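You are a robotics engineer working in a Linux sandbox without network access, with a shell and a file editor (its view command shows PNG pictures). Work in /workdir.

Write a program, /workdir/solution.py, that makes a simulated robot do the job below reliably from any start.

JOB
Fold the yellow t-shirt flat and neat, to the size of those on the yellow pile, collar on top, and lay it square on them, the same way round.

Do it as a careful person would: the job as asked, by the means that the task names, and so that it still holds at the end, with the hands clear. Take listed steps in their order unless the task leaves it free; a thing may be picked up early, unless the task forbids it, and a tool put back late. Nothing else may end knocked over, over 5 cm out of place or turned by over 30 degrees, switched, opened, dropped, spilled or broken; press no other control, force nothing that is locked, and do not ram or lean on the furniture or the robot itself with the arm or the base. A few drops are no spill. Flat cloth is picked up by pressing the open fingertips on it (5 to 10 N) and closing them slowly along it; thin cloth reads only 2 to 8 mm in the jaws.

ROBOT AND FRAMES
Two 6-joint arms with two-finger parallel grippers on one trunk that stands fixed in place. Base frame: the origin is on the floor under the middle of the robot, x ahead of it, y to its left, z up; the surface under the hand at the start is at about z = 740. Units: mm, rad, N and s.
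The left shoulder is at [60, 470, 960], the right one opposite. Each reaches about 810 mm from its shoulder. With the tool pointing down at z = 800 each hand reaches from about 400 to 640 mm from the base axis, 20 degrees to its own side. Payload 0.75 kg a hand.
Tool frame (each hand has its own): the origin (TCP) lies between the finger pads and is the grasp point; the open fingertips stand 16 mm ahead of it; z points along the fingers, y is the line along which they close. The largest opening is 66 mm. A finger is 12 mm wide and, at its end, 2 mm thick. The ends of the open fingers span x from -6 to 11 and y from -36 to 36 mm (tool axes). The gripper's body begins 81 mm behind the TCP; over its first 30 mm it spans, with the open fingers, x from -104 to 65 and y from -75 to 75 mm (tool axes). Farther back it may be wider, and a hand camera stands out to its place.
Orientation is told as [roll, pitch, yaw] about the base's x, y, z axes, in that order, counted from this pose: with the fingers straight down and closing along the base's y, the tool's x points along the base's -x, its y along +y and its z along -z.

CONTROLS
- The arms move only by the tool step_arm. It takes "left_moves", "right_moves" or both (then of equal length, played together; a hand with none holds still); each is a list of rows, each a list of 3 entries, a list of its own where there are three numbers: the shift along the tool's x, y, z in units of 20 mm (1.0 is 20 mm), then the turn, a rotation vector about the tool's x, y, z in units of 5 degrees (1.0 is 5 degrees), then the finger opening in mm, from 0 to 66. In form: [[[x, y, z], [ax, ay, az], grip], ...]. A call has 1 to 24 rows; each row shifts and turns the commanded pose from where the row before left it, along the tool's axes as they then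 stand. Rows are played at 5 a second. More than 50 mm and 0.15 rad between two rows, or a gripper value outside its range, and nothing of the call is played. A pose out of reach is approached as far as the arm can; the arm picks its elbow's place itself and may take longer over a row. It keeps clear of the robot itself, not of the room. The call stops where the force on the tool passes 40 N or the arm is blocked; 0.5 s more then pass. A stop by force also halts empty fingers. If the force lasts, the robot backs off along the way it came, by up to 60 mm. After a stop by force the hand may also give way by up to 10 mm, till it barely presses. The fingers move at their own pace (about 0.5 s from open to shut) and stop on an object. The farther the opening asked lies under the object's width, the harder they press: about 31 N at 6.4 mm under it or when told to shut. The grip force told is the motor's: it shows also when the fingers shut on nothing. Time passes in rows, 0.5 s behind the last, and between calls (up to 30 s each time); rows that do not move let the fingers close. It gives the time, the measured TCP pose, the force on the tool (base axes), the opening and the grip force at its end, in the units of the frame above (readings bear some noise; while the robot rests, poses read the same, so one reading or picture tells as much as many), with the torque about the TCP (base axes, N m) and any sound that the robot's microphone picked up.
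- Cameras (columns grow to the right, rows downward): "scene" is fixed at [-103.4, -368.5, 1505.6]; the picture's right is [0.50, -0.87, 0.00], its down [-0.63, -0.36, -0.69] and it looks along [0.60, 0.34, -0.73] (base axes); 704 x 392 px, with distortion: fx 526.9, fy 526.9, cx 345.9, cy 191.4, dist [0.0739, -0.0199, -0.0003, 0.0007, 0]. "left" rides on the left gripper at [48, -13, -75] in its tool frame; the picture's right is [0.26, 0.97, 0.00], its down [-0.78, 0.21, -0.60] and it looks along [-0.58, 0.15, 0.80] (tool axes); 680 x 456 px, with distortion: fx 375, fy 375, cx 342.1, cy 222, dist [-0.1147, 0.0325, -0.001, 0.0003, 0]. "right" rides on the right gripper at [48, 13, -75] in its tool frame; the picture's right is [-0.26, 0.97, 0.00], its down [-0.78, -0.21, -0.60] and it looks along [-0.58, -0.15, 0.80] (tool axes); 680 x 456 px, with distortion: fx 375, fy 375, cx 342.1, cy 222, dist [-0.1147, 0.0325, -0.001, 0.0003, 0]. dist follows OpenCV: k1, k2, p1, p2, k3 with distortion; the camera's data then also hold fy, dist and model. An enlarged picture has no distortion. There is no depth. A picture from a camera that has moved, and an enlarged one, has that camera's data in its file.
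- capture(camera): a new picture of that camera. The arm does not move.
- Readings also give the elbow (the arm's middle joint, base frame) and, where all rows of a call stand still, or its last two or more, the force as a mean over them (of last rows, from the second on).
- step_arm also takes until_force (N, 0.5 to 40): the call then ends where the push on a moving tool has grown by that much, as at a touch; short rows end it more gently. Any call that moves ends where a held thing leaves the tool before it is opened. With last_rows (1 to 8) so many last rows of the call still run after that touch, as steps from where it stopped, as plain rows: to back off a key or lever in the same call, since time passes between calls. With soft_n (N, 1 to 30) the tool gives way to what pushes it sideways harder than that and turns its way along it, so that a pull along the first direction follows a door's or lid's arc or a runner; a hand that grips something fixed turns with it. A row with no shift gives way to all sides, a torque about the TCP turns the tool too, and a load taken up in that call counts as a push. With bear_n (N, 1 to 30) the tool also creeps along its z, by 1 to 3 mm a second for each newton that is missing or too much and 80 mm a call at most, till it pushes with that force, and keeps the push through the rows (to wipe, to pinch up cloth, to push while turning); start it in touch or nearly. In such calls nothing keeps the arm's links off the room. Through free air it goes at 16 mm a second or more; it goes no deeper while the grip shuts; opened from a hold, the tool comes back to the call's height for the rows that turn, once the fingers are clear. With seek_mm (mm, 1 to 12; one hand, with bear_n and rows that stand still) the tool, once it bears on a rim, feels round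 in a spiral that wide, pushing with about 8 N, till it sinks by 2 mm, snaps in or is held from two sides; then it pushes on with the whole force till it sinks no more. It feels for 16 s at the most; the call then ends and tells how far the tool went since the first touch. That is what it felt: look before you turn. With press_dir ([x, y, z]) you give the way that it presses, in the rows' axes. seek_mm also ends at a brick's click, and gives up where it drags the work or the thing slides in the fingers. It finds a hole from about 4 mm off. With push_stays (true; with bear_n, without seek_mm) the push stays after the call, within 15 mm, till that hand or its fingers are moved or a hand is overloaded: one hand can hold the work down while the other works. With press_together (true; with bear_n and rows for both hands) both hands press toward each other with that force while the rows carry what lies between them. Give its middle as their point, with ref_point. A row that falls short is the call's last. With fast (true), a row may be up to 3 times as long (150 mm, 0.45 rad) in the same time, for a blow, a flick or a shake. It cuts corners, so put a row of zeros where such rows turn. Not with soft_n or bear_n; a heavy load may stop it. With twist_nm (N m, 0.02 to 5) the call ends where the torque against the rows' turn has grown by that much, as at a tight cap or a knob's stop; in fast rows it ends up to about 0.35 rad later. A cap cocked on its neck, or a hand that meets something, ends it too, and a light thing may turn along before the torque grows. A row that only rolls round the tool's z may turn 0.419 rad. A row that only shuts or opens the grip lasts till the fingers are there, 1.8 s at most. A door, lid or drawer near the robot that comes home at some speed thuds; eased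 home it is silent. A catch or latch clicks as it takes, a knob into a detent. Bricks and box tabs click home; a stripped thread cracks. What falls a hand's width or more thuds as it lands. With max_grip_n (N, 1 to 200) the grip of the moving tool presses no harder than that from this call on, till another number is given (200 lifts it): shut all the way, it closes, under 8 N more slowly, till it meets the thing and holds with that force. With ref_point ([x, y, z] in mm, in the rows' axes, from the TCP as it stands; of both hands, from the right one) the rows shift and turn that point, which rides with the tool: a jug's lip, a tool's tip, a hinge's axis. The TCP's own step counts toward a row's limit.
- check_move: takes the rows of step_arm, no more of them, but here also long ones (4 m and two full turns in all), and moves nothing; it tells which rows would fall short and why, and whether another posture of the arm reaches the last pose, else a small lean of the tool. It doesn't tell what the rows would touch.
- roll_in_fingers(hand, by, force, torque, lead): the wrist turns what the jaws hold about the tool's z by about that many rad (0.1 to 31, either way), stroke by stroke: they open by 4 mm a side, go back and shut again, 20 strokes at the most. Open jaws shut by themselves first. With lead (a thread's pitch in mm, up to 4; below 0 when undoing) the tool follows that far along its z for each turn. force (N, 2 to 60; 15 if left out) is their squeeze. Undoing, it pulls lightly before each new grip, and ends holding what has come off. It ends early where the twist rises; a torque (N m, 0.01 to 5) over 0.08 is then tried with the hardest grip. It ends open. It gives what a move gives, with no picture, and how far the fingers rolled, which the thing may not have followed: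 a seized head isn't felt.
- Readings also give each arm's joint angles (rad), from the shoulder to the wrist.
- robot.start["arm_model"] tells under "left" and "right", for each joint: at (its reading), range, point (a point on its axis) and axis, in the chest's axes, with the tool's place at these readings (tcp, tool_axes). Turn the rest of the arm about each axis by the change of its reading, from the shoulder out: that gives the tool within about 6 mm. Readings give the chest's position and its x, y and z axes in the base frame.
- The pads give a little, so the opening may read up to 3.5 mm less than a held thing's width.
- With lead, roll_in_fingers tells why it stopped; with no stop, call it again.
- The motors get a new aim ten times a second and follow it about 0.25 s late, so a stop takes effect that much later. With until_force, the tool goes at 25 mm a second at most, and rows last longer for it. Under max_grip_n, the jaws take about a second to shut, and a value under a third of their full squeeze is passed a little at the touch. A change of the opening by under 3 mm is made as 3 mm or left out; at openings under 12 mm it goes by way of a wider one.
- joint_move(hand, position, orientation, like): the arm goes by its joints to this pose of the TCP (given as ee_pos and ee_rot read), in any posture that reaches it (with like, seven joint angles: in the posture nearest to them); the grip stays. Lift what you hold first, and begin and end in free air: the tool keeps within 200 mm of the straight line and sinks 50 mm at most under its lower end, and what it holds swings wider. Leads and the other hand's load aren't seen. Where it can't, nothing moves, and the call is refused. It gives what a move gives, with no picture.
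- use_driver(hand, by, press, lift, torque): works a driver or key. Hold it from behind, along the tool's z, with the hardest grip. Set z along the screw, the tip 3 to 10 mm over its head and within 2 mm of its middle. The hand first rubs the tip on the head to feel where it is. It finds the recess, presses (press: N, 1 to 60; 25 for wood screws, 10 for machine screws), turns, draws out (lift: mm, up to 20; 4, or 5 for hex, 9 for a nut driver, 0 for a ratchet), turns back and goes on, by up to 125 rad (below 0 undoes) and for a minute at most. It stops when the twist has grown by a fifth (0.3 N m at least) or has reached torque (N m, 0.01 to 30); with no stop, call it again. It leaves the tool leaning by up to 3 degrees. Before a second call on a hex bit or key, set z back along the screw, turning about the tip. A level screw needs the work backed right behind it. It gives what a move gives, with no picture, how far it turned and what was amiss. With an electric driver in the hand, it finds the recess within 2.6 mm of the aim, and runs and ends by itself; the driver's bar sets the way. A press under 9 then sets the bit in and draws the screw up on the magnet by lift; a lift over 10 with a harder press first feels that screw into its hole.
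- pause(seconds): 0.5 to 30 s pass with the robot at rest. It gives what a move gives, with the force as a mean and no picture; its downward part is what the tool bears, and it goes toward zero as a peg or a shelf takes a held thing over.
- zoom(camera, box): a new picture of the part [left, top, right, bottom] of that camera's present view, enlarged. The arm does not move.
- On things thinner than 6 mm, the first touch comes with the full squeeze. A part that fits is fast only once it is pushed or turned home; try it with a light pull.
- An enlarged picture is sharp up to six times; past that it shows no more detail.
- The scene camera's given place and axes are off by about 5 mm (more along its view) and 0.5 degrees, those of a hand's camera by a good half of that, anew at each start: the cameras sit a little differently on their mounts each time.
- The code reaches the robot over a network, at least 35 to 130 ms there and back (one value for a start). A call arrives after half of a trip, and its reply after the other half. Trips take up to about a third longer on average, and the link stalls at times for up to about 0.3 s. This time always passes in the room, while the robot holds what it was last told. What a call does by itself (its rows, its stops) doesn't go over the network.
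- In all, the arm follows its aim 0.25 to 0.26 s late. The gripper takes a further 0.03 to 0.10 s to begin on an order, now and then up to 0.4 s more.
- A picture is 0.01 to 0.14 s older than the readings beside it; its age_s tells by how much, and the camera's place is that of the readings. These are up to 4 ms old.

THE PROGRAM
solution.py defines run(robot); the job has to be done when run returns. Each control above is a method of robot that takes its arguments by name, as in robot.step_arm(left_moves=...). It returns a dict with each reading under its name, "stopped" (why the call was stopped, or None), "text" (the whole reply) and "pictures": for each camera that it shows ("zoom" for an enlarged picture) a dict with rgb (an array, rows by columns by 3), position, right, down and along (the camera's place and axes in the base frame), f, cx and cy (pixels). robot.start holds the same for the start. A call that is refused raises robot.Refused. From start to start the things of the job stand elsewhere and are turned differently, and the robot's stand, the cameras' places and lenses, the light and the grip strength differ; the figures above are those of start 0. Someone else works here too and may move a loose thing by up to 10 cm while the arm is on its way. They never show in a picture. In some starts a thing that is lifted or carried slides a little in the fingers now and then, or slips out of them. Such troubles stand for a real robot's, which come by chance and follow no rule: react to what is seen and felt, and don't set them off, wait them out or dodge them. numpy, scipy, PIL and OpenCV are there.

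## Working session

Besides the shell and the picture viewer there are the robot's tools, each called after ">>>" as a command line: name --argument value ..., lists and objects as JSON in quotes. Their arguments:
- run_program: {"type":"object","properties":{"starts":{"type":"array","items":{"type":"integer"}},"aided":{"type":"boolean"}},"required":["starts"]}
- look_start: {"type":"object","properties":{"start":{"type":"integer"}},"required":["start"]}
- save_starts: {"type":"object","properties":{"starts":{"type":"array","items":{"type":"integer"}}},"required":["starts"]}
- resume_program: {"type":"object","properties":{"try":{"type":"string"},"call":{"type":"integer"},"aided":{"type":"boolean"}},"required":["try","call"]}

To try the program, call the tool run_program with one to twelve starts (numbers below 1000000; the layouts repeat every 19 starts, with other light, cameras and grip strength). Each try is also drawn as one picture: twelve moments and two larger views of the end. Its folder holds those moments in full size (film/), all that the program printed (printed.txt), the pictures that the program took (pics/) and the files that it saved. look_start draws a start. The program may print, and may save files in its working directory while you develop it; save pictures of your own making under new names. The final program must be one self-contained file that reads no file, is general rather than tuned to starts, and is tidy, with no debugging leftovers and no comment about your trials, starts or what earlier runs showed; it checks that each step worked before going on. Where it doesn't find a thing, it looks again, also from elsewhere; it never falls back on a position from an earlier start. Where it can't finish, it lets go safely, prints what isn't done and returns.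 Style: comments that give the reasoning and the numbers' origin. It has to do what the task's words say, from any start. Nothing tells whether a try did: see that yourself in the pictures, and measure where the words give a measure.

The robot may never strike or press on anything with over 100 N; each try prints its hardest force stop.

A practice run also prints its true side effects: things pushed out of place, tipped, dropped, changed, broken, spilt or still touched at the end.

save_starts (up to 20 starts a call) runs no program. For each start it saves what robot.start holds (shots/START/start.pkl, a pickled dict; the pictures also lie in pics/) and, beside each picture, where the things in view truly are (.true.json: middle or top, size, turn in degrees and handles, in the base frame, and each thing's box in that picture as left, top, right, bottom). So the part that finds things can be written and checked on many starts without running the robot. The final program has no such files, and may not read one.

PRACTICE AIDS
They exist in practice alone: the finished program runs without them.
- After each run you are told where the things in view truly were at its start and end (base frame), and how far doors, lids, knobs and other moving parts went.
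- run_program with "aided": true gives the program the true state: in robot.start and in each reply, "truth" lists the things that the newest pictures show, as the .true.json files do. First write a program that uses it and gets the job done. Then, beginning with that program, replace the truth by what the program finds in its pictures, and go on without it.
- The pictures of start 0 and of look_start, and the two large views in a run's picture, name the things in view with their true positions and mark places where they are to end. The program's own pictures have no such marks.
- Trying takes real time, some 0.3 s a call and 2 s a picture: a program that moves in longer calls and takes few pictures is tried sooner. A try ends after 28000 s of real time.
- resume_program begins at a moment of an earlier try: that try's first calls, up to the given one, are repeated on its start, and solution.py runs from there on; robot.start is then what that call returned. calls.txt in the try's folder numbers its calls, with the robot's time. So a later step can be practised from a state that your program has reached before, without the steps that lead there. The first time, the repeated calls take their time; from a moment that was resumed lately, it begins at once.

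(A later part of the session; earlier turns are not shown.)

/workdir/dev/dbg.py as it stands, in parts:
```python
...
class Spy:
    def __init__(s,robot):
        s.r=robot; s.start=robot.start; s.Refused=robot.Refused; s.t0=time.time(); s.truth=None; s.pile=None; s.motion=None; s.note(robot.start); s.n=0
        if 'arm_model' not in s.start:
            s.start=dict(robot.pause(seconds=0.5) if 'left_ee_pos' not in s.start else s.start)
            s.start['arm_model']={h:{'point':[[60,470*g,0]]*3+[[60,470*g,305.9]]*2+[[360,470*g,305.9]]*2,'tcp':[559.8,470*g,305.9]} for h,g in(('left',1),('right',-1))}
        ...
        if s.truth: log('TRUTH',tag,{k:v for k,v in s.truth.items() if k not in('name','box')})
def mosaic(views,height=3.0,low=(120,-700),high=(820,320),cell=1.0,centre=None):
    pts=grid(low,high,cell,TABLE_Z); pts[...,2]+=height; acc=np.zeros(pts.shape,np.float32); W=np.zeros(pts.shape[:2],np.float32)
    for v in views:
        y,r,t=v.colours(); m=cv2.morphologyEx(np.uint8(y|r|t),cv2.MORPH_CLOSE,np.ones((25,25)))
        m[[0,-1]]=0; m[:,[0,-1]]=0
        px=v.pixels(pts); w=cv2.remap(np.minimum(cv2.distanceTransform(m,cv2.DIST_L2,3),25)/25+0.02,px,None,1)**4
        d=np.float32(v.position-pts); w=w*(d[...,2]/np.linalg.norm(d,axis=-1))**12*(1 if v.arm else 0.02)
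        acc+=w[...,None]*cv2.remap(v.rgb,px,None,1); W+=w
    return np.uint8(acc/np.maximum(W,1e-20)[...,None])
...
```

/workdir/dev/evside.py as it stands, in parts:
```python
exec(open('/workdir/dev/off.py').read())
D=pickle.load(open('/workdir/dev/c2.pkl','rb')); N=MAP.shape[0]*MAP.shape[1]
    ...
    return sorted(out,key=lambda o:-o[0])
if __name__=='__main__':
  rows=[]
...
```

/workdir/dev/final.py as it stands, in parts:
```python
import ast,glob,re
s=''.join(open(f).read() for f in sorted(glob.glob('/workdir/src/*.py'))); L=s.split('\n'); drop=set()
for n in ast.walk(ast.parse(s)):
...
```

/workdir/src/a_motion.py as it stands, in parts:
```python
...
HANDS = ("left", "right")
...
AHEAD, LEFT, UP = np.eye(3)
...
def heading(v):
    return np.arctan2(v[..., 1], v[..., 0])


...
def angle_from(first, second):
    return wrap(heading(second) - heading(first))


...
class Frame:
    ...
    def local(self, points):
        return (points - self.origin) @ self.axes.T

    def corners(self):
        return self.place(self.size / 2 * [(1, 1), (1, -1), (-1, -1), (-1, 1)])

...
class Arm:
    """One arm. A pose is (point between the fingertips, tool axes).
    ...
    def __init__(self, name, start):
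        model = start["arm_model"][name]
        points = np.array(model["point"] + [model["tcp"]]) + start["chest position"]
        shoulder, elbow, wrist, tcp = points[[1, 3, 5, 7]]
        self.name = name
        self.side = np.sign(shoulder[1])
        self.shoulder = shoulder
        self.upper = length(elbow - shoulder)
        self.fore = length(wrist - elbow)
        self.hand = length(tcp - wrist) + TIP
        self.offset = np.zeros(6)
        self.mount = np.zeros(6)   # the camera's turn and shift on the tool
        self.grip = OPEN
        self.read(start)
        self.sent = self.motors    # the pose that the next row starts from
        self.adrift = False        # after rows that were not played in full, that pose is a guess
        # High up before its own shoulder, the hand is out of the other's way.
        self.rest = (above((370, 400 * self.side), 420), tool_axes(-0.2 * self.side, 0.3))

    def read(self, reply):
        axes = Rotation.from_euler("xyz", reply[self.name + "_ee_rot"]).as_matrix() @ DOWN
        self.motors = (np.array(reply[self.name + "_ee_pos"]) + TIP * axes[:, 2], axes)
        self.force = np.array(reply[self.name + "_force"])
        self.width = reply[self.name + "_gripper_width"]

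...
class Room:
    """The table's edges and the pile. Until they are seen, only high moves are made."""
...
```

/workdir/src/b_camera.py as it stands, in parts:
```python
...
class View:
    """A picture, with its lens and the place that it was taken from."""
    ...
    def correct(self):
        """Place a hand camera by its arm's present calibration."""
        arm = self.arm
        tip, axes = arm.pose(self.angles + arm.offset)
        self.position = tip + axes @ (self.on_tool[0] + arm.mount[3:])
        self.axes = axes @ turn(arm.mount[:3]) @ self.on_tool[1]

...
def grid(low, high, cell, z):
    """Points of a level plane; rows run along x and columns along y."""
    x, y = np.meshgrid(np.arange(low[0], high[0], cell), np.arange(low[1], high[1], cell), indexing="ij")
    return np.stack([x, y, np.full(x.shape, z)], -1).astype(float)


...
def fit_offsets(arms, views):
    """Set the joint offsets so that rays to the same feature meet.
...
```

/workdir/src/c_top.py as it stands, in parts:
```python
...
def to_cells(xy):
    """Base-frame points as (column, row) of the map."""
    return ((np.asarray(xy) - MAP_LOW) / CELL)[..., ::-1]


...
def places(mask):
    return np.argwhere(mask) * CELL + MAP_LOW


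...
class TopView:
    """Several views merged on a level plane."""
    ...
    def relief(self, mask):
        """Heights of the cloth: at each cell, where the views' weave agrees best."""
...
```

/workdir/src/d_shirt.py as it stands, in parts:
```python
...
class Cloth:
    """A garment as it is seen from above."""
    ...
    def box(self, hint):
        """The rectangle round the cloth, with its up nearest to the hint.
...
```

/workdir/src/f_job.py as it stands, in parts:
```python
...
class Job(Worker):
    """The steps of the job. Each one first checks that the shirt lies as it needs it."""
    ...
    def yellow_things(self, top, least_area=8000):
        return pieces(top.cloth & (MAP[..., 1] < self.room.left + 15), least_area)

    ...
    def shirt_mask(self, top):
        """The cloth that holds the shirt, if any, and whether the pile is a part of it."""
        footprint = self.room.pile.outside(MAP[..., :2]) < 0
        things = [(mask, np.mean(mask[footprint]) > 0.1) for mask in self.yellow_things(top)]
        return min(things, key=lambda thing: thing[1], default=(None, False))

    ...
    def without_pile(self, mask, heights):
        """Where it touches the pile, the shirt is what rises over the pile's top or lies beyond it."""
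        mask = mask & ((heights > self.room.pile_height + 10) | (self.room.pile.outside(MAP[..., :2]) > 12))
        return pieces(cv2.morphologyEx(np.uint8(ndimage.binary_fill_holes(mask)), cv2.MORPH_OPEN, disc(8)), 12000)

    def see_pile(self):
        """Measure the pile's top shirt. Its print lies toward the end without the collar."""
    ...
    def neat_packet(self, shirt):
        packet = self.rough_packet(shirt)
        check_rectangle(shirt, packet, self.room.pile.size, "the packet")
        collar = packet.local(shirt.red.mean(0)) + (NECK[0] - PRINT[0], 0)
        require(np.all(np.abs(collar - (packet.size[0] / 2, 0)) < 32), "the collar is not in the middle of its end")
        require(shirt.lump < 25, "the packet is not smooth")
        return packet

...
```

>>> run_program --starts '[1000,1001,1002,1003,1004,1005,1006,1007,1008,1009,1010,1011]' --aided false

```text
start 1000: the program ran to its end; ended at 1199 s after 884 calls; force stops 1, the hardest at 40 N; side effects: none; picture: runs/050_start1000/film.png
truly, at the start (base frame, mm): yellow t-shirt middle [363.0, -113.0, 762.0], its own corners (two of the hem, then the upper outer ends) [[310.0, -129.0, 743.0], [368.0, -108.0, 742.0], [387.0, -179.0, 741.0], [336.0, 7.0, 742.0]], the middle of its top edge [414.0, -85.0, 742.0], 22% lying open; folded yellow t-shirt middle [346.0, -441.0, 771.0], turned -59.0 degrees; folded yellow t-shirt middle [348.0, -452.0, 750.0], turned -62.0 degrees
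truly, at the end (base frame, mm): yellow t-shirt middle [337.0, -445.0, 794.0], its own corners (two of the hem, then the upper outer ends) [[395.0, -356.0, 794.0], [434.0, -410.0, 787.0], [361.0, -398.0, 801.0], [351.0, -427.0, 794.0]], the middle of its top edge [429.0, -397.0, 790.0], 28% lying open; folded yellow t-shirt middle [347.0, -441.0, 771.0], turned -59.0 degrees; carton leaflet middle [689.0, 550.0, 1001.0], turned -90.0 degrees; folded yellow t-shirt middle [348.0, -452.0, 750.0], turned -62.0 degrees
truly, parts that move: fourth bench drawer slides from 0 (shut) to 360 (open) mm: 0 at the start, 0 to 0 on the way, 0 at the end
Going back: the first side's fold is not straight and flat.
Looking again: stopped in row 6 (right hand): the force on the tool passed its limit at 40 N (the readings are from after the stop); the commanded pose is now the measured one.

start 1001: the program ran to its end; ended at 390 s after 299 calls; force stops 0; side effects: none; picture: runs/050_start1001/film.png
truly, at the start (base frame, mm): yellow t-shirt middle [472.0, -122.0, 762.0], its own corners (two of the hem, then the upper outer ends) [[429.0, -156.0, 743.0], [475.0, -115.0, 742.0], [519.0, -174.0, 741.0], [402.0, -21.0, 742.0]], the middle of its top edge [508.0, -76.0, 742.0], 22% lying open; folded yellow t-shirt middle [530.0, -413.0, 771.0], turned -101.0 degrees; folded yellow t-shirt middle [526.0, -425.0, 750.0], turned -103.0 degrees
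truly, at the end (base frame, mm): yellow t-shirt middle [518.0, -407.0, 794.0], its own corners (two of the hem, then the upper outer ends) [[617.0, -378.0, 789.0], [612.0, -446.0, 785.0], [544.0, -392.0, 792.0], [478.0, -404.0, 791.0]], the middle of its top edge [626.0, -434.0, 783.0], 27% lying open; folded yellow t-shirt middle [532.0, -415.0, 771.0], turned -100.0 degrees; folded yellow t-shirt middle [526.0, -425.0, 750.0], turned -103.0 degrees
truly, parts that move: fourth bench drawer slides from 0 (shut) to 360 (open) mm: 0 at the start, 0 to 0 on the way, 0 at the end
Looking again: the pinch has not taken all layers.

start 1002: the program ran to its end; ended at 1105 s after 842 calls; force stops 0; side effects: none; picture: runs/050_start1002/film.png
truly, at the start (base frame, mm): yellow t-shirt middle [439.0, -24.0, 762.0], its own corners (two of the hem, then the upper outer ends) [[384.0, -33.0, 743.0], [444.0, -20.0, 742.0], [453.0, -93.0, 741.0], [429.0, 98.0, 742.0]], the middle of its top edge [493.0, -3.0, 742.0], 22% lying open; folded yellow t-shirt middle [413.0, -460.0, 771.0], turned -84.0 degrees; folded yellow t-shirt middle [415.0, -465.0, 750.0], turned -86.0 degrees
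truly, at the end (base frame, mm): yellow t-shirt middle [402.0, -465.0, 793.0], its own corners (two of the hem, then the upper outer ends) [[499.0, -363.0, 784.0], [501.0, -476.0, 791.0], [441.0, -419.0, 793.0], [411.0, -496.0, 790.0]], the middle of its top edge [508.0, -452.0, 792.0], 28% lying open; folded yellow t-shirt middle [414.0, -461.0, 771.0], turned -84.0 degrees; folded yellow t-shirt middle [415.0, -465.0, 750.0], turned -86.0 degrees
truly, parts that move: fourth bench drawer slides from 0 (shut) to 360 (open) mm: 0 at the start, 0 to 0 on the way, 0 at the end
Going back: the packet has lost its shape.

start 1003: the program ran to its end; ended at 401 s after 299 calls; force stops 2, the hardest at 40 N; side effects: none; picture: runs/050_start1003/film.png
truly, at the start (base frame, mm): yellow t-shirt middle [464.0, -120.0, 762.0], its own corners (two of the hem, then the upper outer ends) [[413.0, -142.0, 743.0], [469.0, -115.0, 742.0], [495.0, -183.0, 741.0], [425.0, -4.0, 742.0]], the middle of its top edge [511.0, -87.0, 742.0], 22% lying open; folded yellow t-shirt middle [484.0, -454.0, 771.0], turned -99.0 degrees; folded yellow t-shirt middle [481.0, -468.0, 750.0], turned -102.0 degrees
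truly, at the end (base frame, mm): yellow t-shirt middle [472.0, -454.0, 794.0], its own corners (two of the hem, then the upper outer ends) [[579.0, -445.0, 791.0], [575.0, -476.0, 790.0], [501.0, -421.0, 803.0], [460.0, -430.0, 790.0]], the middle of its top edge [570.0, -479.0, 797.0], 27% lying open; folded yellow t-shirt middle [484.0, -454.0, 771.0], turned -99.0 degrees; folded yellow t-shirt middle [481.0, -468.0, 750.0], turned -102.0 degrees
truly, parts that move: fourth bench drawer slides from 0 (shut) to 360 (open) mm: 0 at the start, 0 to 0 on the way, 0 at the end
Looking again: stopped in row 24 (right hand): the force on the tool passed its limit at 40 N (the readings are from after the stop); the commanded pose is now the measured one.
Looking again: stopped in row 3 (left hand): the force on the tool passed its limit at 40 N (the readings are from after the stop); the commanded pose is now the measured one.

start 1004: the program ran to its end; ended at 335 s after 268 calls; force stops 0; side effects: none; picture: runs/050_start1004/film.png
truly, at the start (base frame, mm): yellow t-shirt middle [316.0, -34.0, 762.0], its own corners (two of the hem, then the upper outer ends) [[268.0, -60.0, 743.0], [320.0, -28.0, 742.0], [353.0, -94.0, 741.0], [265.0, 78.0, 742.0]], the middle of its top edge [360.0, 4.0, 742.0], 22% lying open; folded yellow t-shirt middle [408.0, -484.0, 771.0], turned -86.0 degrees; folded yellow t-shirt middle [410.0, -490.0, 750.0], turned -88.0 degrees
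truly, at the end (base frame, mm): yellow t-shirt middle [394.0, -479.0, 795.0], its own corners (two of the hem, then the upper outer ends) [[494.0, -438.0, 791.0], [504.0, -494.0, 789.0], [413.0, -424.0, 811.0], [371.0, -478.0, 790.0]], the middle of its top edge [501.0, -469.0, 789.0], 26% lying open; folded yellow t-shirt middle [408.0, -484.0, 771.0], turned -86.0 degrees; folded yellow t-shirt middle [410.0, -490.0, 750.0], turned -88.0 degrees
truly, parts that move: fourth bench drawer slides from 0 (shut) to 360 (open) mm: 0 at the start, 0 to 0 on the way, 0 at the end

start 1005: the program ran to its end; ended at 327 s after 269 calls; force stops 0; side effects: none; picture: runs/050_start1005/film.png
truly, at the start (base frame, mm): yellow t-shirt middle [407.0, -105.0, 762.0], its own corners (two of the hem, then the upper outer ends) [[354.0, -121.0, 743.0], [412.0, -100.0, 742.0], [430.0, -172.0, 741.0], [382.0, 15.0, 742.0]], the middle of its top edge [458.0, -78.0, 742.0], 22% lying open; folded yellow t-shirt middle [495.0, -438.0, 771.0], turned -99.0 degrees; folded yellow t-shirt middle [492.0, -451.0, 750.0], turned -102.0 degrees
truly, at the end (base frame, mm): yellow t-shirt middle [474.0, -435.0, 794.0], its own corners (two of the hem, then the upper outer ends) [[561.0, -394.0, 793.0], [552.0, -481.0, 789.0], [527.0, -405.0, 803.0], [451.0, -426.0, 791.0]], the middle of its top edge [589.0, -441.0, 784.0], 28% lying open; folded yellow t-shirt middle [495.0, -438.0, 771.0], turned -99.0 degrees; folded yellow t-shirt middle [492.0, -451.0, 750.0], turned -102.0 degrees
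truly, parts that move: fourth bench drawer slides from 0 (shut) to 360 (open) mm: 0 at the start, 0 to 0 on the way, 0 at the end

start 1006: the program ran to its end; ended at 393 s after 290 calls; force stops 0; side effects: none; picture: runs/050_start1006/film.png
truly, at the start (base frame, mm): yellow t-shirt middle [465.0, -30.0, 762.0], its own corners (two of the hem, then the upper outer ends) [[410.0, -31.0, 743.0], [472.0, -27.0, 742.0], [471.0, -100.0, 741.0], [472.0, 93.0, 742.0]], the middle of its top edge [522.0, -17.0, 742.0], 22% lying open; folded yellow t-shirt middle [503.0, -366.0, 771.0], turned -78.0 degrees; folded yellow t-shirt middle [505.0, -368.0, 750.0], turned -80.0 degrees
truly, at the end (base frame, mm): yellow t-shirt middle [490.0, -373.0, 795.0], its own corners (two of the hem, then the upper outer ends) [[580.0, -299.0, 791.0], [582.0, -346.0, 796.0], [515.0, -326.0, 798.0], [475.0, -420.0, 790.0]], the middle of its top edge [588.0, -343.0, 798.0], 25% lying open; folded yellow t-shirt middle [504.0, -366.0, 771.0], turned -78.0 degrees; folded yellow t-shirt middle [505.0, -368.0, 750.0], turned -80.0 degrees
truly, parts that move: fourth bench drawer slides from 0 (shut) to 360 (open) mm: 0 at the start, 0 to 0 on the way, 0 at the end
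Looking again: the pinch has not taken all layers.

start 1007: the program ran to its end; ended at 460 s after 342 calls; force stops 1, the hardest at 40 N; side effects: none; picture: runs/050_start1007/film.png
truly, at the start (base frame, mm): yellow t-shirt middle [341.0, -113.0, 762.0], its own corners (two of the hem, then the upper outer ends) [[285.0, -116.0, 743.0], [347.0, -109.0, 742.0], [348.0, -183.0, 741.0], [342.0, 10.0, 742.0]], the middle of its top edge [396.0, -98.0, 742.0], 22% lying open; folded yellow t-shirt middle [367.0, -454.0, 771.0], turned -87.0 degrees; folded yellow t-shirt middle [367.0, -461.0, 750.0], turned -90.0 degrees
truly, at the end (base frame, mm): yellow t-shirt middle [357.0, -454.0, 794.0], its own corners (two of the hem, then the upper outer ends) [[456.0, -372.0, 789.0], [450.0, -472.0, 787.0], [394.0, -409.0, 801.0], [336.0, -454.0, 786.0]], the middle of its top edge [462.0, -461.0, 792.0], 27% lying open; folded yellow t-shirt middle [367.0, -455.0, 771.0], turned -87.0 degrees; folded yellow t-shirt middle [367.0, -461.0, 750.0], turned -90.0 degrees
truly, parts that move: fourth bench drawer slides from 0 (shut) to 360 (open) mm: 0 at the start, 0 to 0 on the way, 0 at the end
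Looking again: stopped in row 5 (left hand): the force on the tool passed its limit at 40 N (the readings are from after the stop); the commanded pose is now the measured one.

start 1008: the program ran to its end; ended at 337 s after 250 calls; force stops 0; side effects: none; picture: runs/050_start1008/film.png
truly, at the start (base frame, mm): yellow t-shirt middle [435.0, -70.0, 762.0], its own corners (two of the hem, then the upper outer ends) [[385.0, -95.0, 743.0], [439.0, -64.0, 742.0], [469.0, -131.0, 741.0], [389.0, 44.0, 741.0]], the middle of its top edge [480.0, -34.0, 742.0], 22% lying open; folded yellow t-shirt middle [511.0, -392.0, 771.0], turned -117.0 degrees; folded yellow t-shirt middle [504.0, -394.0, 750.0], turned -120.0 degrees
truly, at the end (base frame, mm): yellow t-shirt middle [492.0, -381.0, 797.0], its own corners (two of the hem, then the upper outer ends) [[575.0, -412.0, 786.0], [565.0, -459.0, 786.0], [542.0, -363.0, 796.0], [475.0, -406.0, 789.0]], the middle of its top edge [593.0, -428.0, 784.0], 26% lying open; folded yellow t-shirt middle [512.0, -397.0, 771.0], turned -116.0 degrees; folded yellow t-shirt middle [504.0, -395.0, 750.0], turned -120.0 degrees
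truly, parts that move: fourth bench drawer slides from 0 (shut) to 360 (open) mm: 0 at the start, 0 to 0 on the way, 0 at the end

start 1009: the program ran to its end; ended at 336 s after 259 calls; force stops 0; side effects: none; picture: runs/050_start1009/film.png
truly, at the start (base frame, mm): yellow t-shirt middle [464.0, -106.0, 762.0], its own corners (two of the hem, then the upper outer ends) [[418.0, -136.0, 743.0], [467.0, -100.0, 742.0], [505.0, -163.0, 741.0], [404.0, 2.0, 742.0]], the middle of its top edge [505.0, -65.0, 742.0], 22% lying open; folded yellow t-shirt middle [388.0, -379.0, 771.0], turned -84.0 degrees; folded yellow t-shirt middle [390.0, -384.0, 750.0], turned -86.0 degrees
truly, at the end (base frame, mm): yellow t-shirt middle [378.0, -376.0, 794.0], its own corners (two of the hem, then the upper outer ends) [[478.0, -329.0, 792.0], [479.0, -391.0, 787.0], [402.0, -346.0, 797.0], [381.0, -387.0, 792.0]], the middle of its top edge [468.0, -350.0, 791.0], 27% lying open; folded yellow t-shirt middle [388.0, -379.0, 771.0], turned -83.0 degrees; folded yellow t-shirt middle [390.0, -384.0, 750.0], turned -86.0 degrees
truly, parts that move: fourth bench drawer slides from 0 (shut) to 360 (open) mm: 0 at the start, 0 to 0 on the way, 0 at the end

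start 1010: the program ran to its end; ended at 324 s after 254 calls; force stops 0; side effects: none; picture: runs/050_start1010/film.png
truly, at the start (base frame, mm): yellow t-shirt middle [363.0, -165.0, 762.0], its own corners (two of the hem, then the upper outer ends) [[325.0, -205.0, 743.0], [365.0, -158.0, 742.0], [417.0, -210.0, 741.0], [280.0, -75.0, 742.0]], the middle of its top edge [393.0, -115.0, 742.0], 22% lying open; folded yellow t-shirt middle [459.0, -454.0, 771.0], turned -123.0 degrees; folded yellow t-shirt middle [452.0, -456.0, 750.0], turned -126.0 degrees
truly, at the end (base frame, mm): yellow t-shirt middle [444.0, -448.0, 795.0], its own corners (two of the hem, then the upper outer ends) [[534.0, -476.0, 790.0], [522.0, -513.0, 786.0], [502.0, -428.0, 801.0], [435.0, -476.0, 794.0]], the middle of its top edge [532.0, -506.0, 792.0], 26% lying open; folded yellow t-shirt middle [460.0, -456.0, 771.0], turned -123.0 degrees; folded yellow t-shirt middle [452.0, -456.0, 750.0], turned -126.0 degrees

start 1011: the program ran to its end; ended at 391 s after 295 calls; force stops 0; side effects: none; picture: runs/050_start1011/film.png
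truly, at the start (base frame, mm): yellow t-shirt middle [336.0, -91.0, 762.0], its own corners (two of the hem, then the upper outer ends) [[282.0, -102.0, 743.0], [342.0, -87.0, 742.0], [353.0, -159.0, 741.0], [322.0, 31.0, 742.0]], the middle of its top edge [389.0, -69.0, 742.0], 22% lying open; folded yellow t-shirt middle [343.0, -504.0, 771.0], turned -70.0 degrees; folded yellow t-shirt middle [346.0, -510.0, 750.0], turned -72.0 degrees
truly, at the end (base frame, mm): yellow t-shirt middle [331.0, -498.0, 794.0], its own corners (two of the hem, then the upper outer ends) [[400.0, -420.0, 791.0], [431.0, -489.0, 792.0], [356.0, -443.0, 803.0], [346.0, -480.0, 794.0]], the middle of its top edge [436.0, -477.0, 790.0], 28% lying open; folded yellow t-shirt middle [344.0, -504.0, 771.0], turned -70.0 degrees; folded yellow t-shirt middle [346.0, -510.0, 750.0], turned -72.0 degrees
truly, parts that move: fourth bench drawer slides from 0 (shut) to 360 (open) mm: 0 at the start, 0 to 0 on the way, 0 at the end
```

```bash
cd /workdir && cp solution.py old/solution_050.py && ls runs/050_start1000 runs/050_start1000/film; ls runs/050_start1004/pics | tail -12; python3 -c "
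import cv2; print(cv2.imread('runs/050_start1000/film.png').shape)"
```

```text
runs/050_start1000:
calls.txt
film
film.png
pics
printed.txt
solution.py

runs/050_start1000/film:
00_0s.png
01_185s.png
02_401s.png
03_569s.png
04_709s.png
05_812s.png
06_911s.png
07_990s.png
08_1047s.png
09_1080s.png
10_1144s.png
11_1199s.png
283_right.json
283_right.png
284_scene.json
284_scene.png
286_right.json
286_right.png
288_right.json
288_right.png
290_right.json
290_right.png
292_right.json
292_right.png
(1000, 1280, 3)
```

View /workdir/runs/050_start1004/film.png

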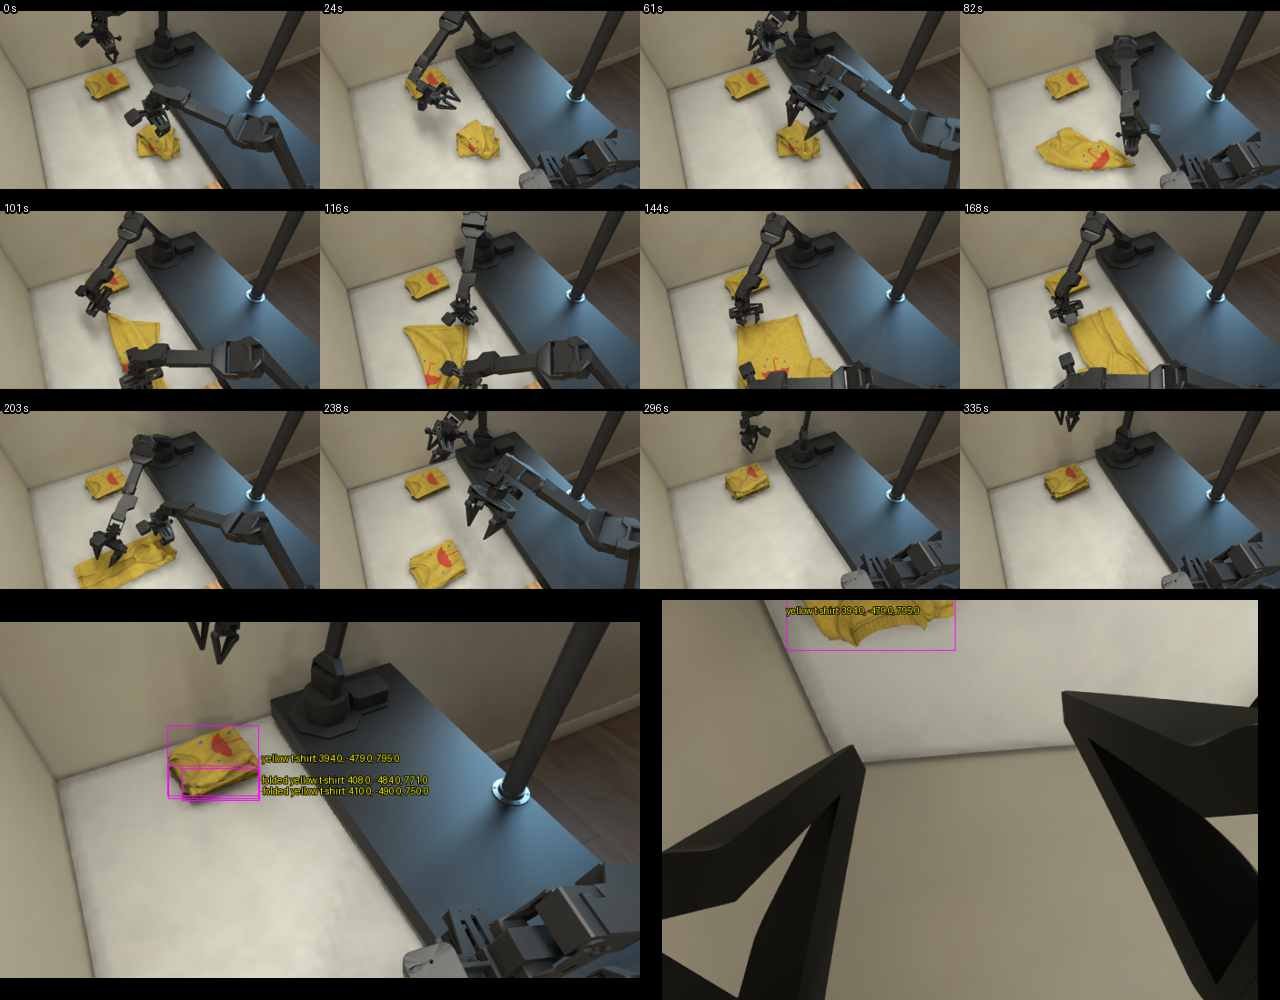

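```bash
cd /workdir && cat > dev/ends.py <<'E'
import sys,glob,cv2,numpy as np
run=sys.argv[1]; which=[int(x) for x in sys.argv[2].split(',')]; cell=int(sys.argv[3]); cols=int(sys.argv[4]); sel=sys.argv[5].split(',') if len(sys.argv)>5 else None
T=[]
for r in sorted(glob.glob('/workdir/runs/%s*'%run),key=lambda r:(len(r),r)):
    n=r.split('start')[-1]
    if sel and n not in sel: continue
    P=sorted(glob.glob(r+'/pics/*_right.png'),key=lambda p:int(p.split('/')[-1].split('_')[0]))
    for w in which:
        im=cv2.imread(P[-w]); h=cv2.cvtColor(im,cv2.COLOR_BGR2HSV); m=np.uint8((h[...,0]>18)&(h[...,0]<35)&(h[...,1]>135)&(h[...,2]>60))
        m=cv2.morphologyEx(m,cv2.MORPH_OPEN,np.ones((5,5))); k,l,s,c=cv2.connectedComponentsWithStats(m); i=1+s[1:,4].argmax(); x,y,a,b=s[i,:4]
        R=max(a,b)/2+14; M=np.float32([[cell/2/R,0,cell/2-(x+a/2)*cell/2/R],[0,cell/2/R,cell/2-(y+b/2)*cell/2/R]])
        t=np.ascontiguousarray(cv2.warpAffine(im,M,(cell,cell),flags=cv2.INTER_CUBIC)[::-1,::-1]); cv2.putText(t,n,(3,14),0,0.5,(255,0,0),1); T.append(t)
while len(T)%cols: T.append(T[0]*0)
cv2.imwrite('/workdir/pics/a.jpg',np.vstack([np.hstack(T[i:i+cols]) for i in range(0,len(T),cols)]),[1,90])
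E
python3 dev/ends.py 050 4 390 4
```

```text
(no output)
```

View /workdir/pics/a.jpg

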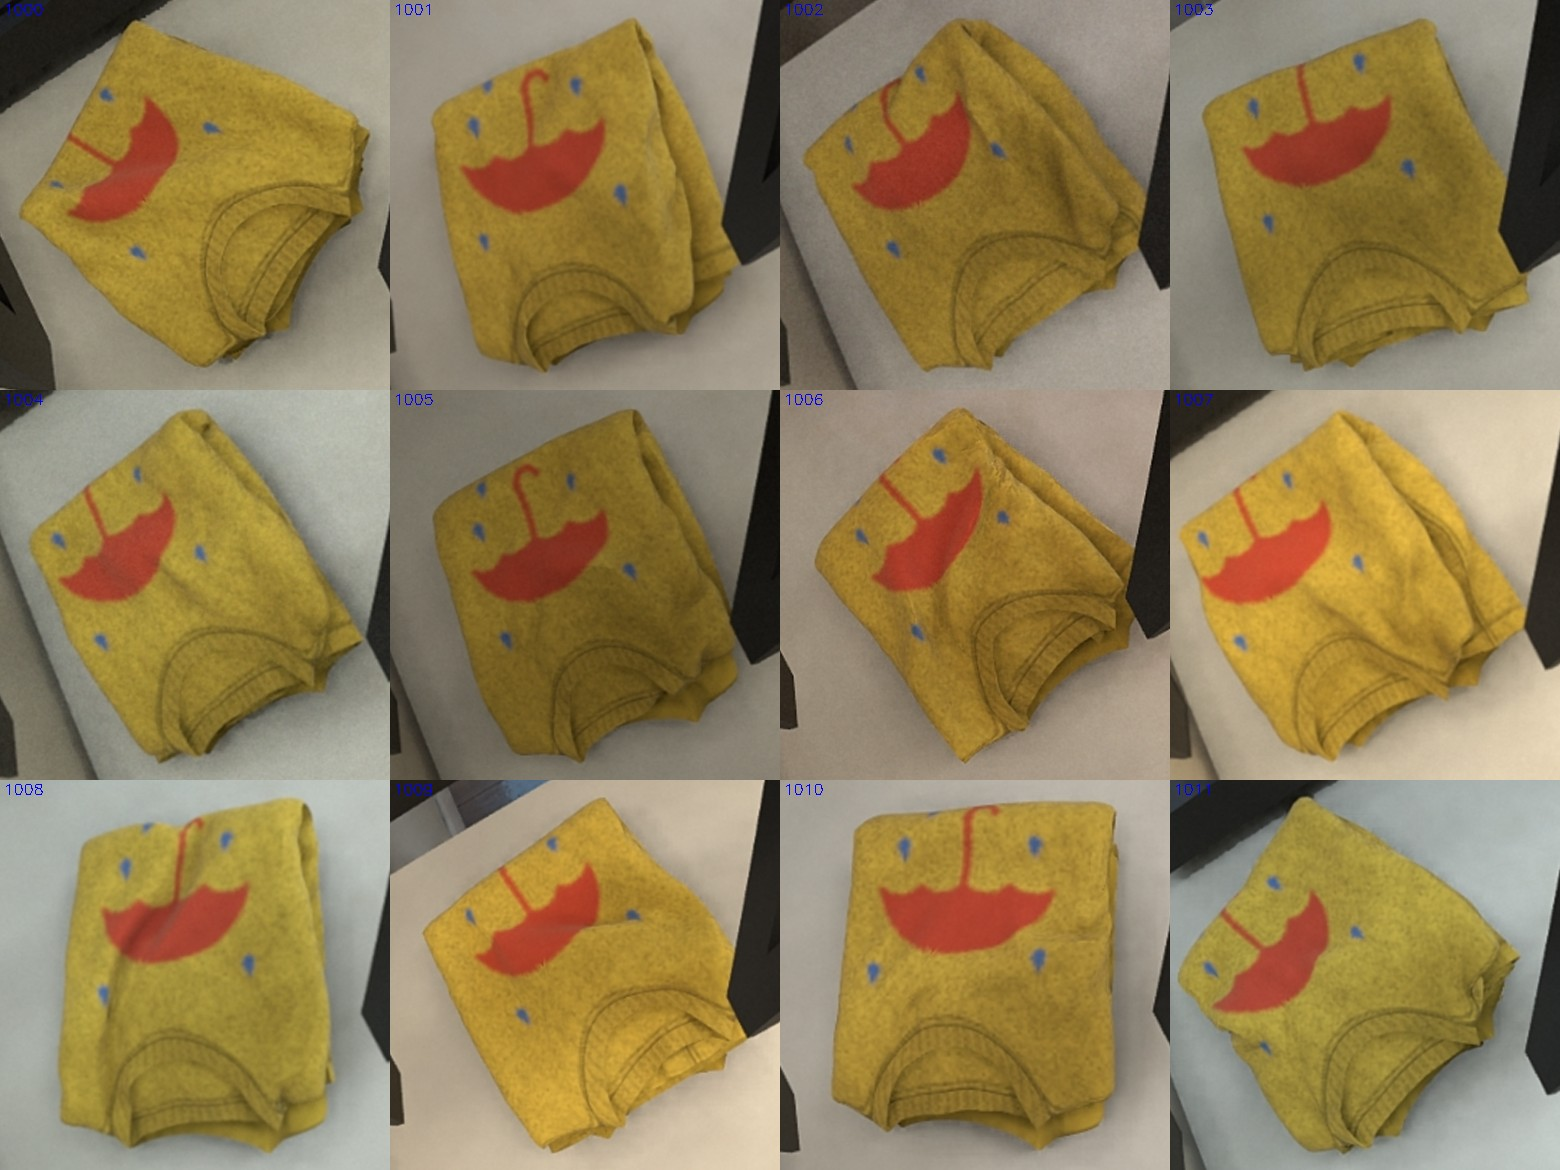

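```bash
cd /workdir && head -3 runs/050_start1003/calls.txt | cut -c1-300; grep -n -i -B3 -A1 "stop" runs/050_start100[037]/calls.txt | cut -c1-260; cat runs/050_start1003/pics/$(ls runs/050_start1003/pics | grep right.json | tail -1)
```

```text
1 2.6 s step_arm
2 2.6 s capture
3 2.7 s capture
{"position": [411.2, -389.1, 1178.4], "right": [-0.4732, -0.8788, 0.0633], "down": [-0.8732, 0.4582, -0.1664], "along": [0.1173, -0.134, -0.9841], "f": 375.0, "cx": 342.1, "cy": 222.0, "fy": 375.0, "dist": [-0.1147, 0.0325, -0.001, 0.0003, 0], "model": "radial", "age_s": 0.048}
```

```bash
cd /workdir && cat > dev/off.py <<'E'
# offline top views of a clean run
import sys,glob,json,cv2,numpy as np,pickle,os
src=''.join(open(f).read() for f in sorted(glob.glob('/workdir/src/*.py'))); exec(src)
log=lambda *a:None; draw=lambda *a,**k:None
d=open('/workdir/dev/dbg.py').read(); exec(d[d.index('def mosaic'):d.index('NSAVE=')])
def load(r):
    st={'chest position':[0,0,960.1],'arm_model':{h:{'point':[[60,470*g,0]]*3+[[60,470*g,305.9]]*2+[[360,470*g,305.9]]*2,'tcp':[559.8,470*g,305.9]} for h,g in(('left',1),('right',-1))}}
    for h in HANDS: st.update({h+'_ee_rot':[0,0,0],h+'_ee_pos':[400,0,1000],h+'_force':[0,0,0],h+'_gripper_width':66})
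    arms={h:Arm(h,st) for h in HANDS}; V=[]
    for p in sorted(glob.glob(r+'/pics/*.png'),key=lambda p:int(p.split('/')[-1].split('_')[0])):
        n,h=p.split('/')[-1][:-4].split('_'); n=int(n)
        if n==0: continue
        j=json.load(open(p[:-4]+'.json')); j['rgb']=cv2.imread(p)[...,::-1]
        if h=='scene': V.append((n,None)); continue
        a=arms[h]; g=a.side; M=np.column_stack([[0.26*g,0.97,0],[-0.78,0.21*g,-0.6],[-0.58,0.15*g,0.8]]); u,_,w=np.linalg.svd(M); M=u@w
        C=np.column_stack([j['right'],j['down'],j['along']]); u,_,w=np.linalg.svd(C); ax=u@w@M.T
        a.motors=(np.array(j['position'])-ax@[48,-13*g,-91],ax); V.append((n,View(j,a)))
    A=list(arms.values())
    if os.path.exists(r+'/off.pkl'):
        for a,(o,m) in zip(A,pickle.load(open(r+'/off.pkl','rb'))): a.offset,a.mount=o,m
    else:
        fit_offsets(A,[v for n,v in V if v][:20]); pickle.dump([(a.offset,a.mount) for a in A],open(r+'/off.pkl','wb'))
    for n,v in V:
        if v: v.correct()
    looks=[(V[i][0],[v for _,v in V[i-4:i]]) for i in range(4,len(V)) if V[i][1] is None and all(v for _,v in V[i-4:i]) and V[i-2][1].arm.name=='left']
    return V,looks
if __name__=='__main__':
    T=[]
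    for r in sys.argv[3:]:
        V,looks=load('/workdir/runs/'+r)
        for n,vs in looks:
            t=np.ascontiguousarray(mosaic(vs,low=(170,-420),high=(760,240),cell=660/int(sys.argv[2]))[::-1,::-1,::-1]); cv2.putText(t,str(n),(3,12),0,0.45,(255,0,0),1); T.append(t)
    cols=int(sys.argv[1])
    while len(T)%cols: T.append(T[0]*0)
    cv2.imwrite('/workdir/pics/a.jpg',np.vstack([np.hstack(T[i:i+cols]) for i in range(0,len(T),cols)]),[1,88])
E
time python3 dev/off.py 8 200 050_start1000
```

```text
real	0m18.246s
user	0m20.288s
sys	0m1.589s
```

View /workdir/pics/a.jpg

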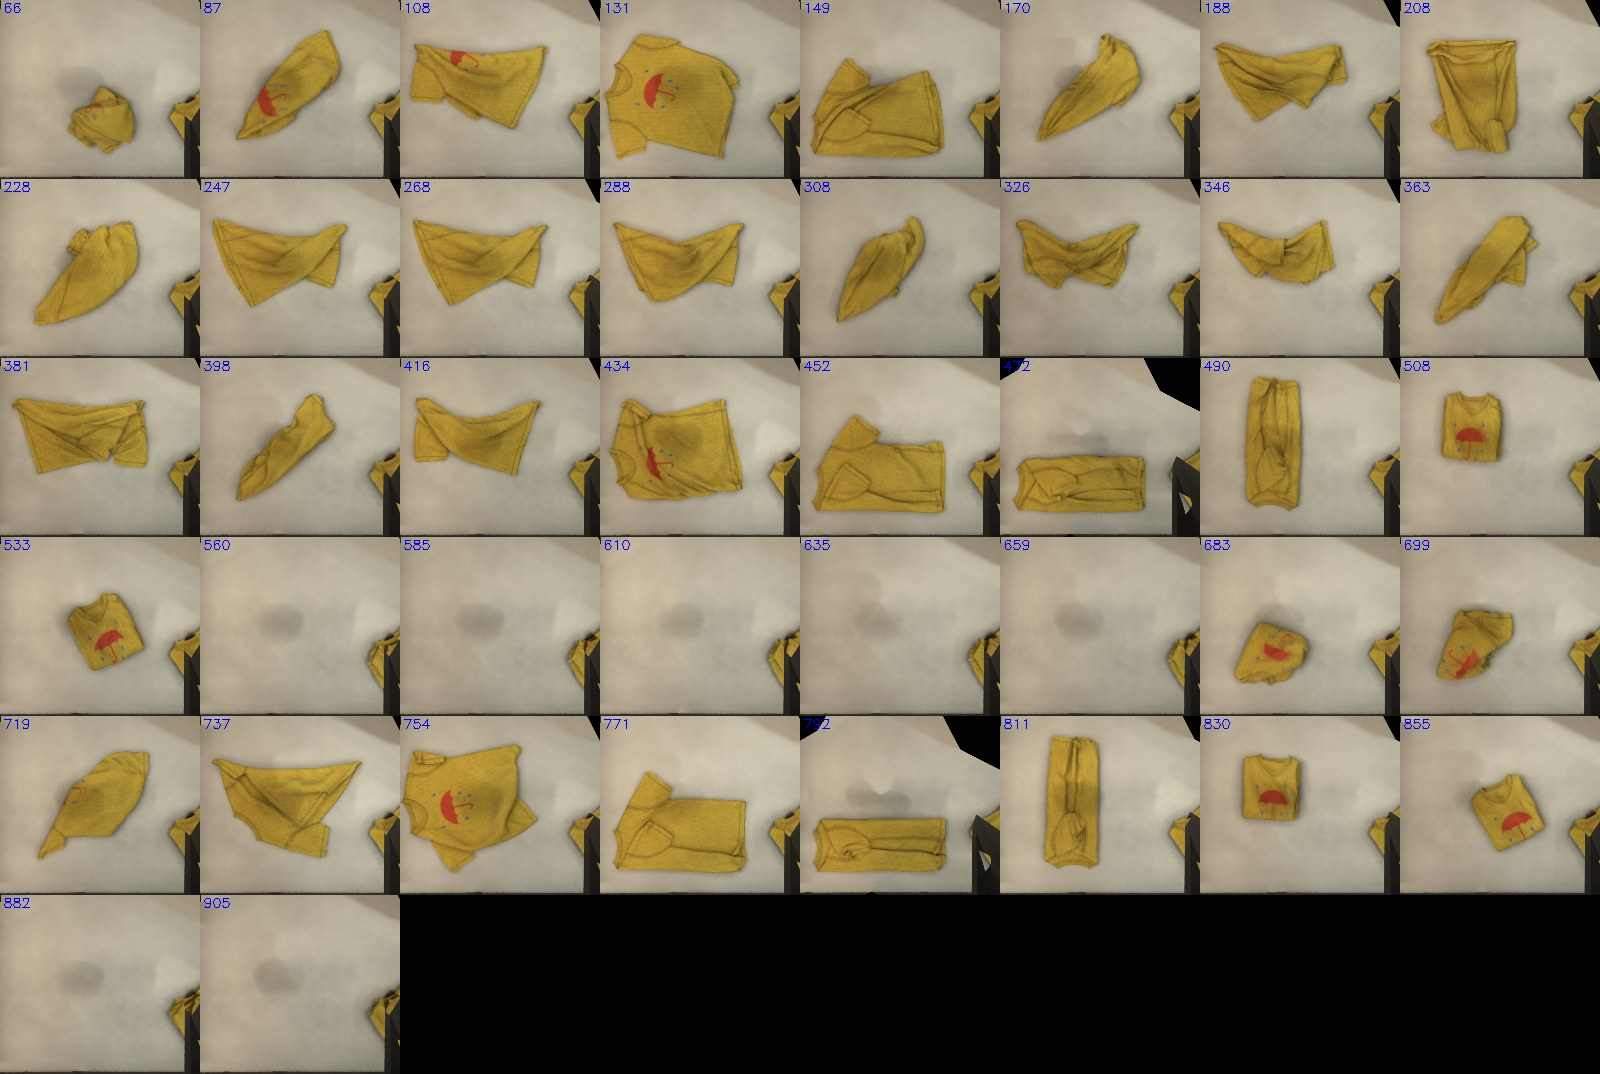

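```bash
cd /workdir && cat > dev/meas.py <<'E'
import sys; a=sys.argv; sys.argv=a[:1]; __name__='x'; exec(open('/workdir/dev/off.py').read())
T=[]; ALL=a[1]=='all'
for r in sum([sorted(glob.glob('/workdir/runs/'+x+'*')) for x in a[2:]],[]):
    V,looks=load(r); J=Job.__new__(Job); J.room=room=Room()
    first=[i for i,(n,v) in enumerate(V) if v is None][0]
    G=[]  # groups of close views
    sc=[i for i,(n,v) in enumerate(V) if n in [l[0] for l in looks]]
    for i in sc:
        g=V[i+1:i+5]
        if len(g)==4 and all(v and v.arm.name=='right' for _,v in g): G.append((V[i][0],[v for _,v in g]))
    pv=[v for _,v in V[first-8:first-4]]; top=TopView(pv,35); m=min(J.yellow_things(top,25000),key=lambda m:places(m)[:,1].mean()); P=Cloth(m,top.red,top.relief(m))
    room.pile,room.pile_height=P.box(AHEAD[:2]),np.median(P.heights); J.look_closely=lambda s,h:TopView(pv,h); J.see_pile(); pile=room.pile
    for n,vs in G if ALL else G[-1:]:
        top=TopView(vs,room.pile_height+15); mask,joined=J.shirt_mask(top)
        if not joined: continue
        H=top.relief(mask); parts=J.without_pile(mask,H)
        if not parts: continue
        C=Cloth(parts[0],top.red,H); b=C.box(AHEAD[:2]+pile.up); out=[]; log=lambda *x:out.append(x)
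        try: J.neat_packet(C); why=''
        except Untidy as e: why=str(e)
        miss=np.abs(pile.local(b.corners())-pile.local(pile.corners())).max()
        print(r.split('start')[-1],n,'pile',pile.size.round(),'size',b.size.round(),'off',pile.local(b.origin).round(),'turn %.0f'%np.degrees(angle_from(pile.up,b.up)),'miss %.0f'%miss,'bulge %.0f'%(max(out[0][6]) if out else -1),'lump %.0f'%C.lump,'H',(np.percentile(C.heights,[50,96])-room.pile_height-5).round(),'print',(b.local(C.red.mean(0))-(b.size[0]/2-144,0)).round(),why)
        hh=room.pile_height+22; im=mosaic(vs,hh,low=pile.origin-170,high=pile.origin+170)[:340,:340,::-1].copy(); px=lambda p:np.int32(np.round((p-pile.origin+170)[:,::-1]))
        cv2.polylines(im,[px(pile.corners())],True,(0,0,255),1); cv2.polylines(im,[px(C.edge)],True,(255,0,0),1)
        M=cv2.getRotationMatrix2D((170,170),180-np.degrees(heading(pile.up)),1.0); im=cv2.warpAffine(im,M,(340,340))[25:-25,40:-40]
        hm=cv2.remap(np.float32((H-room.pile_height-5)*C.mask),np.float32(to_cells(grid(pile.origin-170,pile.origin+170,1,0)[:340,:340,:2])),None,1); hm=cv2.applyColorMap(np.uint8(np.clip(hm/55,0,1)*255),cv2.COLORMAP_TURBO); hm=cv2.warpAffine(hm,M,(340,340))[25:-25,40:-40]
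        t=np.hstack([im,hm]); cv2.putText(t,r.split('start')[-1]+':%d'%n,(3,12),0,0.45,(255,0,0),1); T.append(t)
cols=3
while len(T)%cols: T.append(T[0]*0)
cv2.imwrite('/workdir/pics/a.jpg',np.vstack([np.hstack(T[i:i+cols]) for i in range(0,len(T),cols)]),[1,90])
E
python3 dev/meas.py all 050_start1000 050_start1002
```

```text
1000 560 pile [223. 190.] size [224. 211.] off [-10.   6.] turn 2 miss 19 bulge 6 lump 13 H [25. 38.] print [-7. -3.] 
1000 585 pile [223. 190.] size [224. 213.] off [-2.  2.] turn 2 miss 17 bulge 5 lump 15 H [24. 39.] print [-2. -5.] the packet is not of the right size
1000 610 pile [223. 190.] size [226. 212.] off [0. 1.] turn 0 miss 13 bulge 5 lump 15 H [23. 39.] print [-5. -4.] 
1000 635 pile [223. 190.] size [225. 214.] off [-0.  0.] turn 0 miss 12 bulge 5 lump 16 H [23. 39.] print [-3. -5.] the packet is not of the right size
1000 659 pile [223. 190.] size [225. 214.] off [1. 1.] turn -0 miss 14 bulge 5 lump 15 H [23. 38.] print [-3. -5.] the packet is not of the right size
1000 882 pile [223. 190.] size [218. 205.] off [-5. -5.] turn -0 miss 13 bulge 3 lump 7 H [26. 34.] print [-10. -14.] 
1000 905 pile [223. 190.] size [216. 205.] off [-1. -1.] turn 0 miss 9 bulge 2 lump 9 H [26. 36.] print [-6. -8.] 
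1002 368 pile [226. 191.] size [222. 238.] off [-8.  7.] turn 2 miss 34 bulge -1 lump 11 H [22. 32.] print [  1. -30.] the packet has lost its shape
1002 555 pile [226. 191.] size [220. 220.] off [-8.  4.] turn 6 miss 30 bulge 9 lump 18 H [23. 39.] print [-12. -13.] the packet is not of the right size
1002 580 pile [226. 191.] size [217. 214.] off [-5.  2.] turn 3 miss 20 bulge 9 lump 18 H [25. 41.] print [ -4. -11.] the packet is not of the right size
1002 605 pile [226. 191.] size [218. 214.] off [1. 0.] turn 1 miss 14 bulge 8 lump 16 H [25. 39.] print [ -2. -13.] the packet is not of the right size
1002 630 pile [226. 191.] size [216. 221.] off [ 0. -1.] turn 3 miss 22 bulge 8 lump 17 H [23. 39.] print [  0. -17.] the packet is not of the right size
1002 652 pile [226. 191.] size [215. 220.] off [ 1. -1.] turn 2 miss 19 bulge 7 lump 8 H [22. 31.] print [  1. -15.] the packet is not of the right size
1002 838 pile [226. 191.] size [217. 210.] off [-4.  0.] turn 1 miss 12 bulge 3 lump 13 H [25. 37.] print [ -6. -16.] 
1002 862 pile [226. 191.] size [221. 209.] off [1. 0.] turn 1 miss 11 bulge 6 lump 14 H [24. 36.] print [ -7. -14.] 
```

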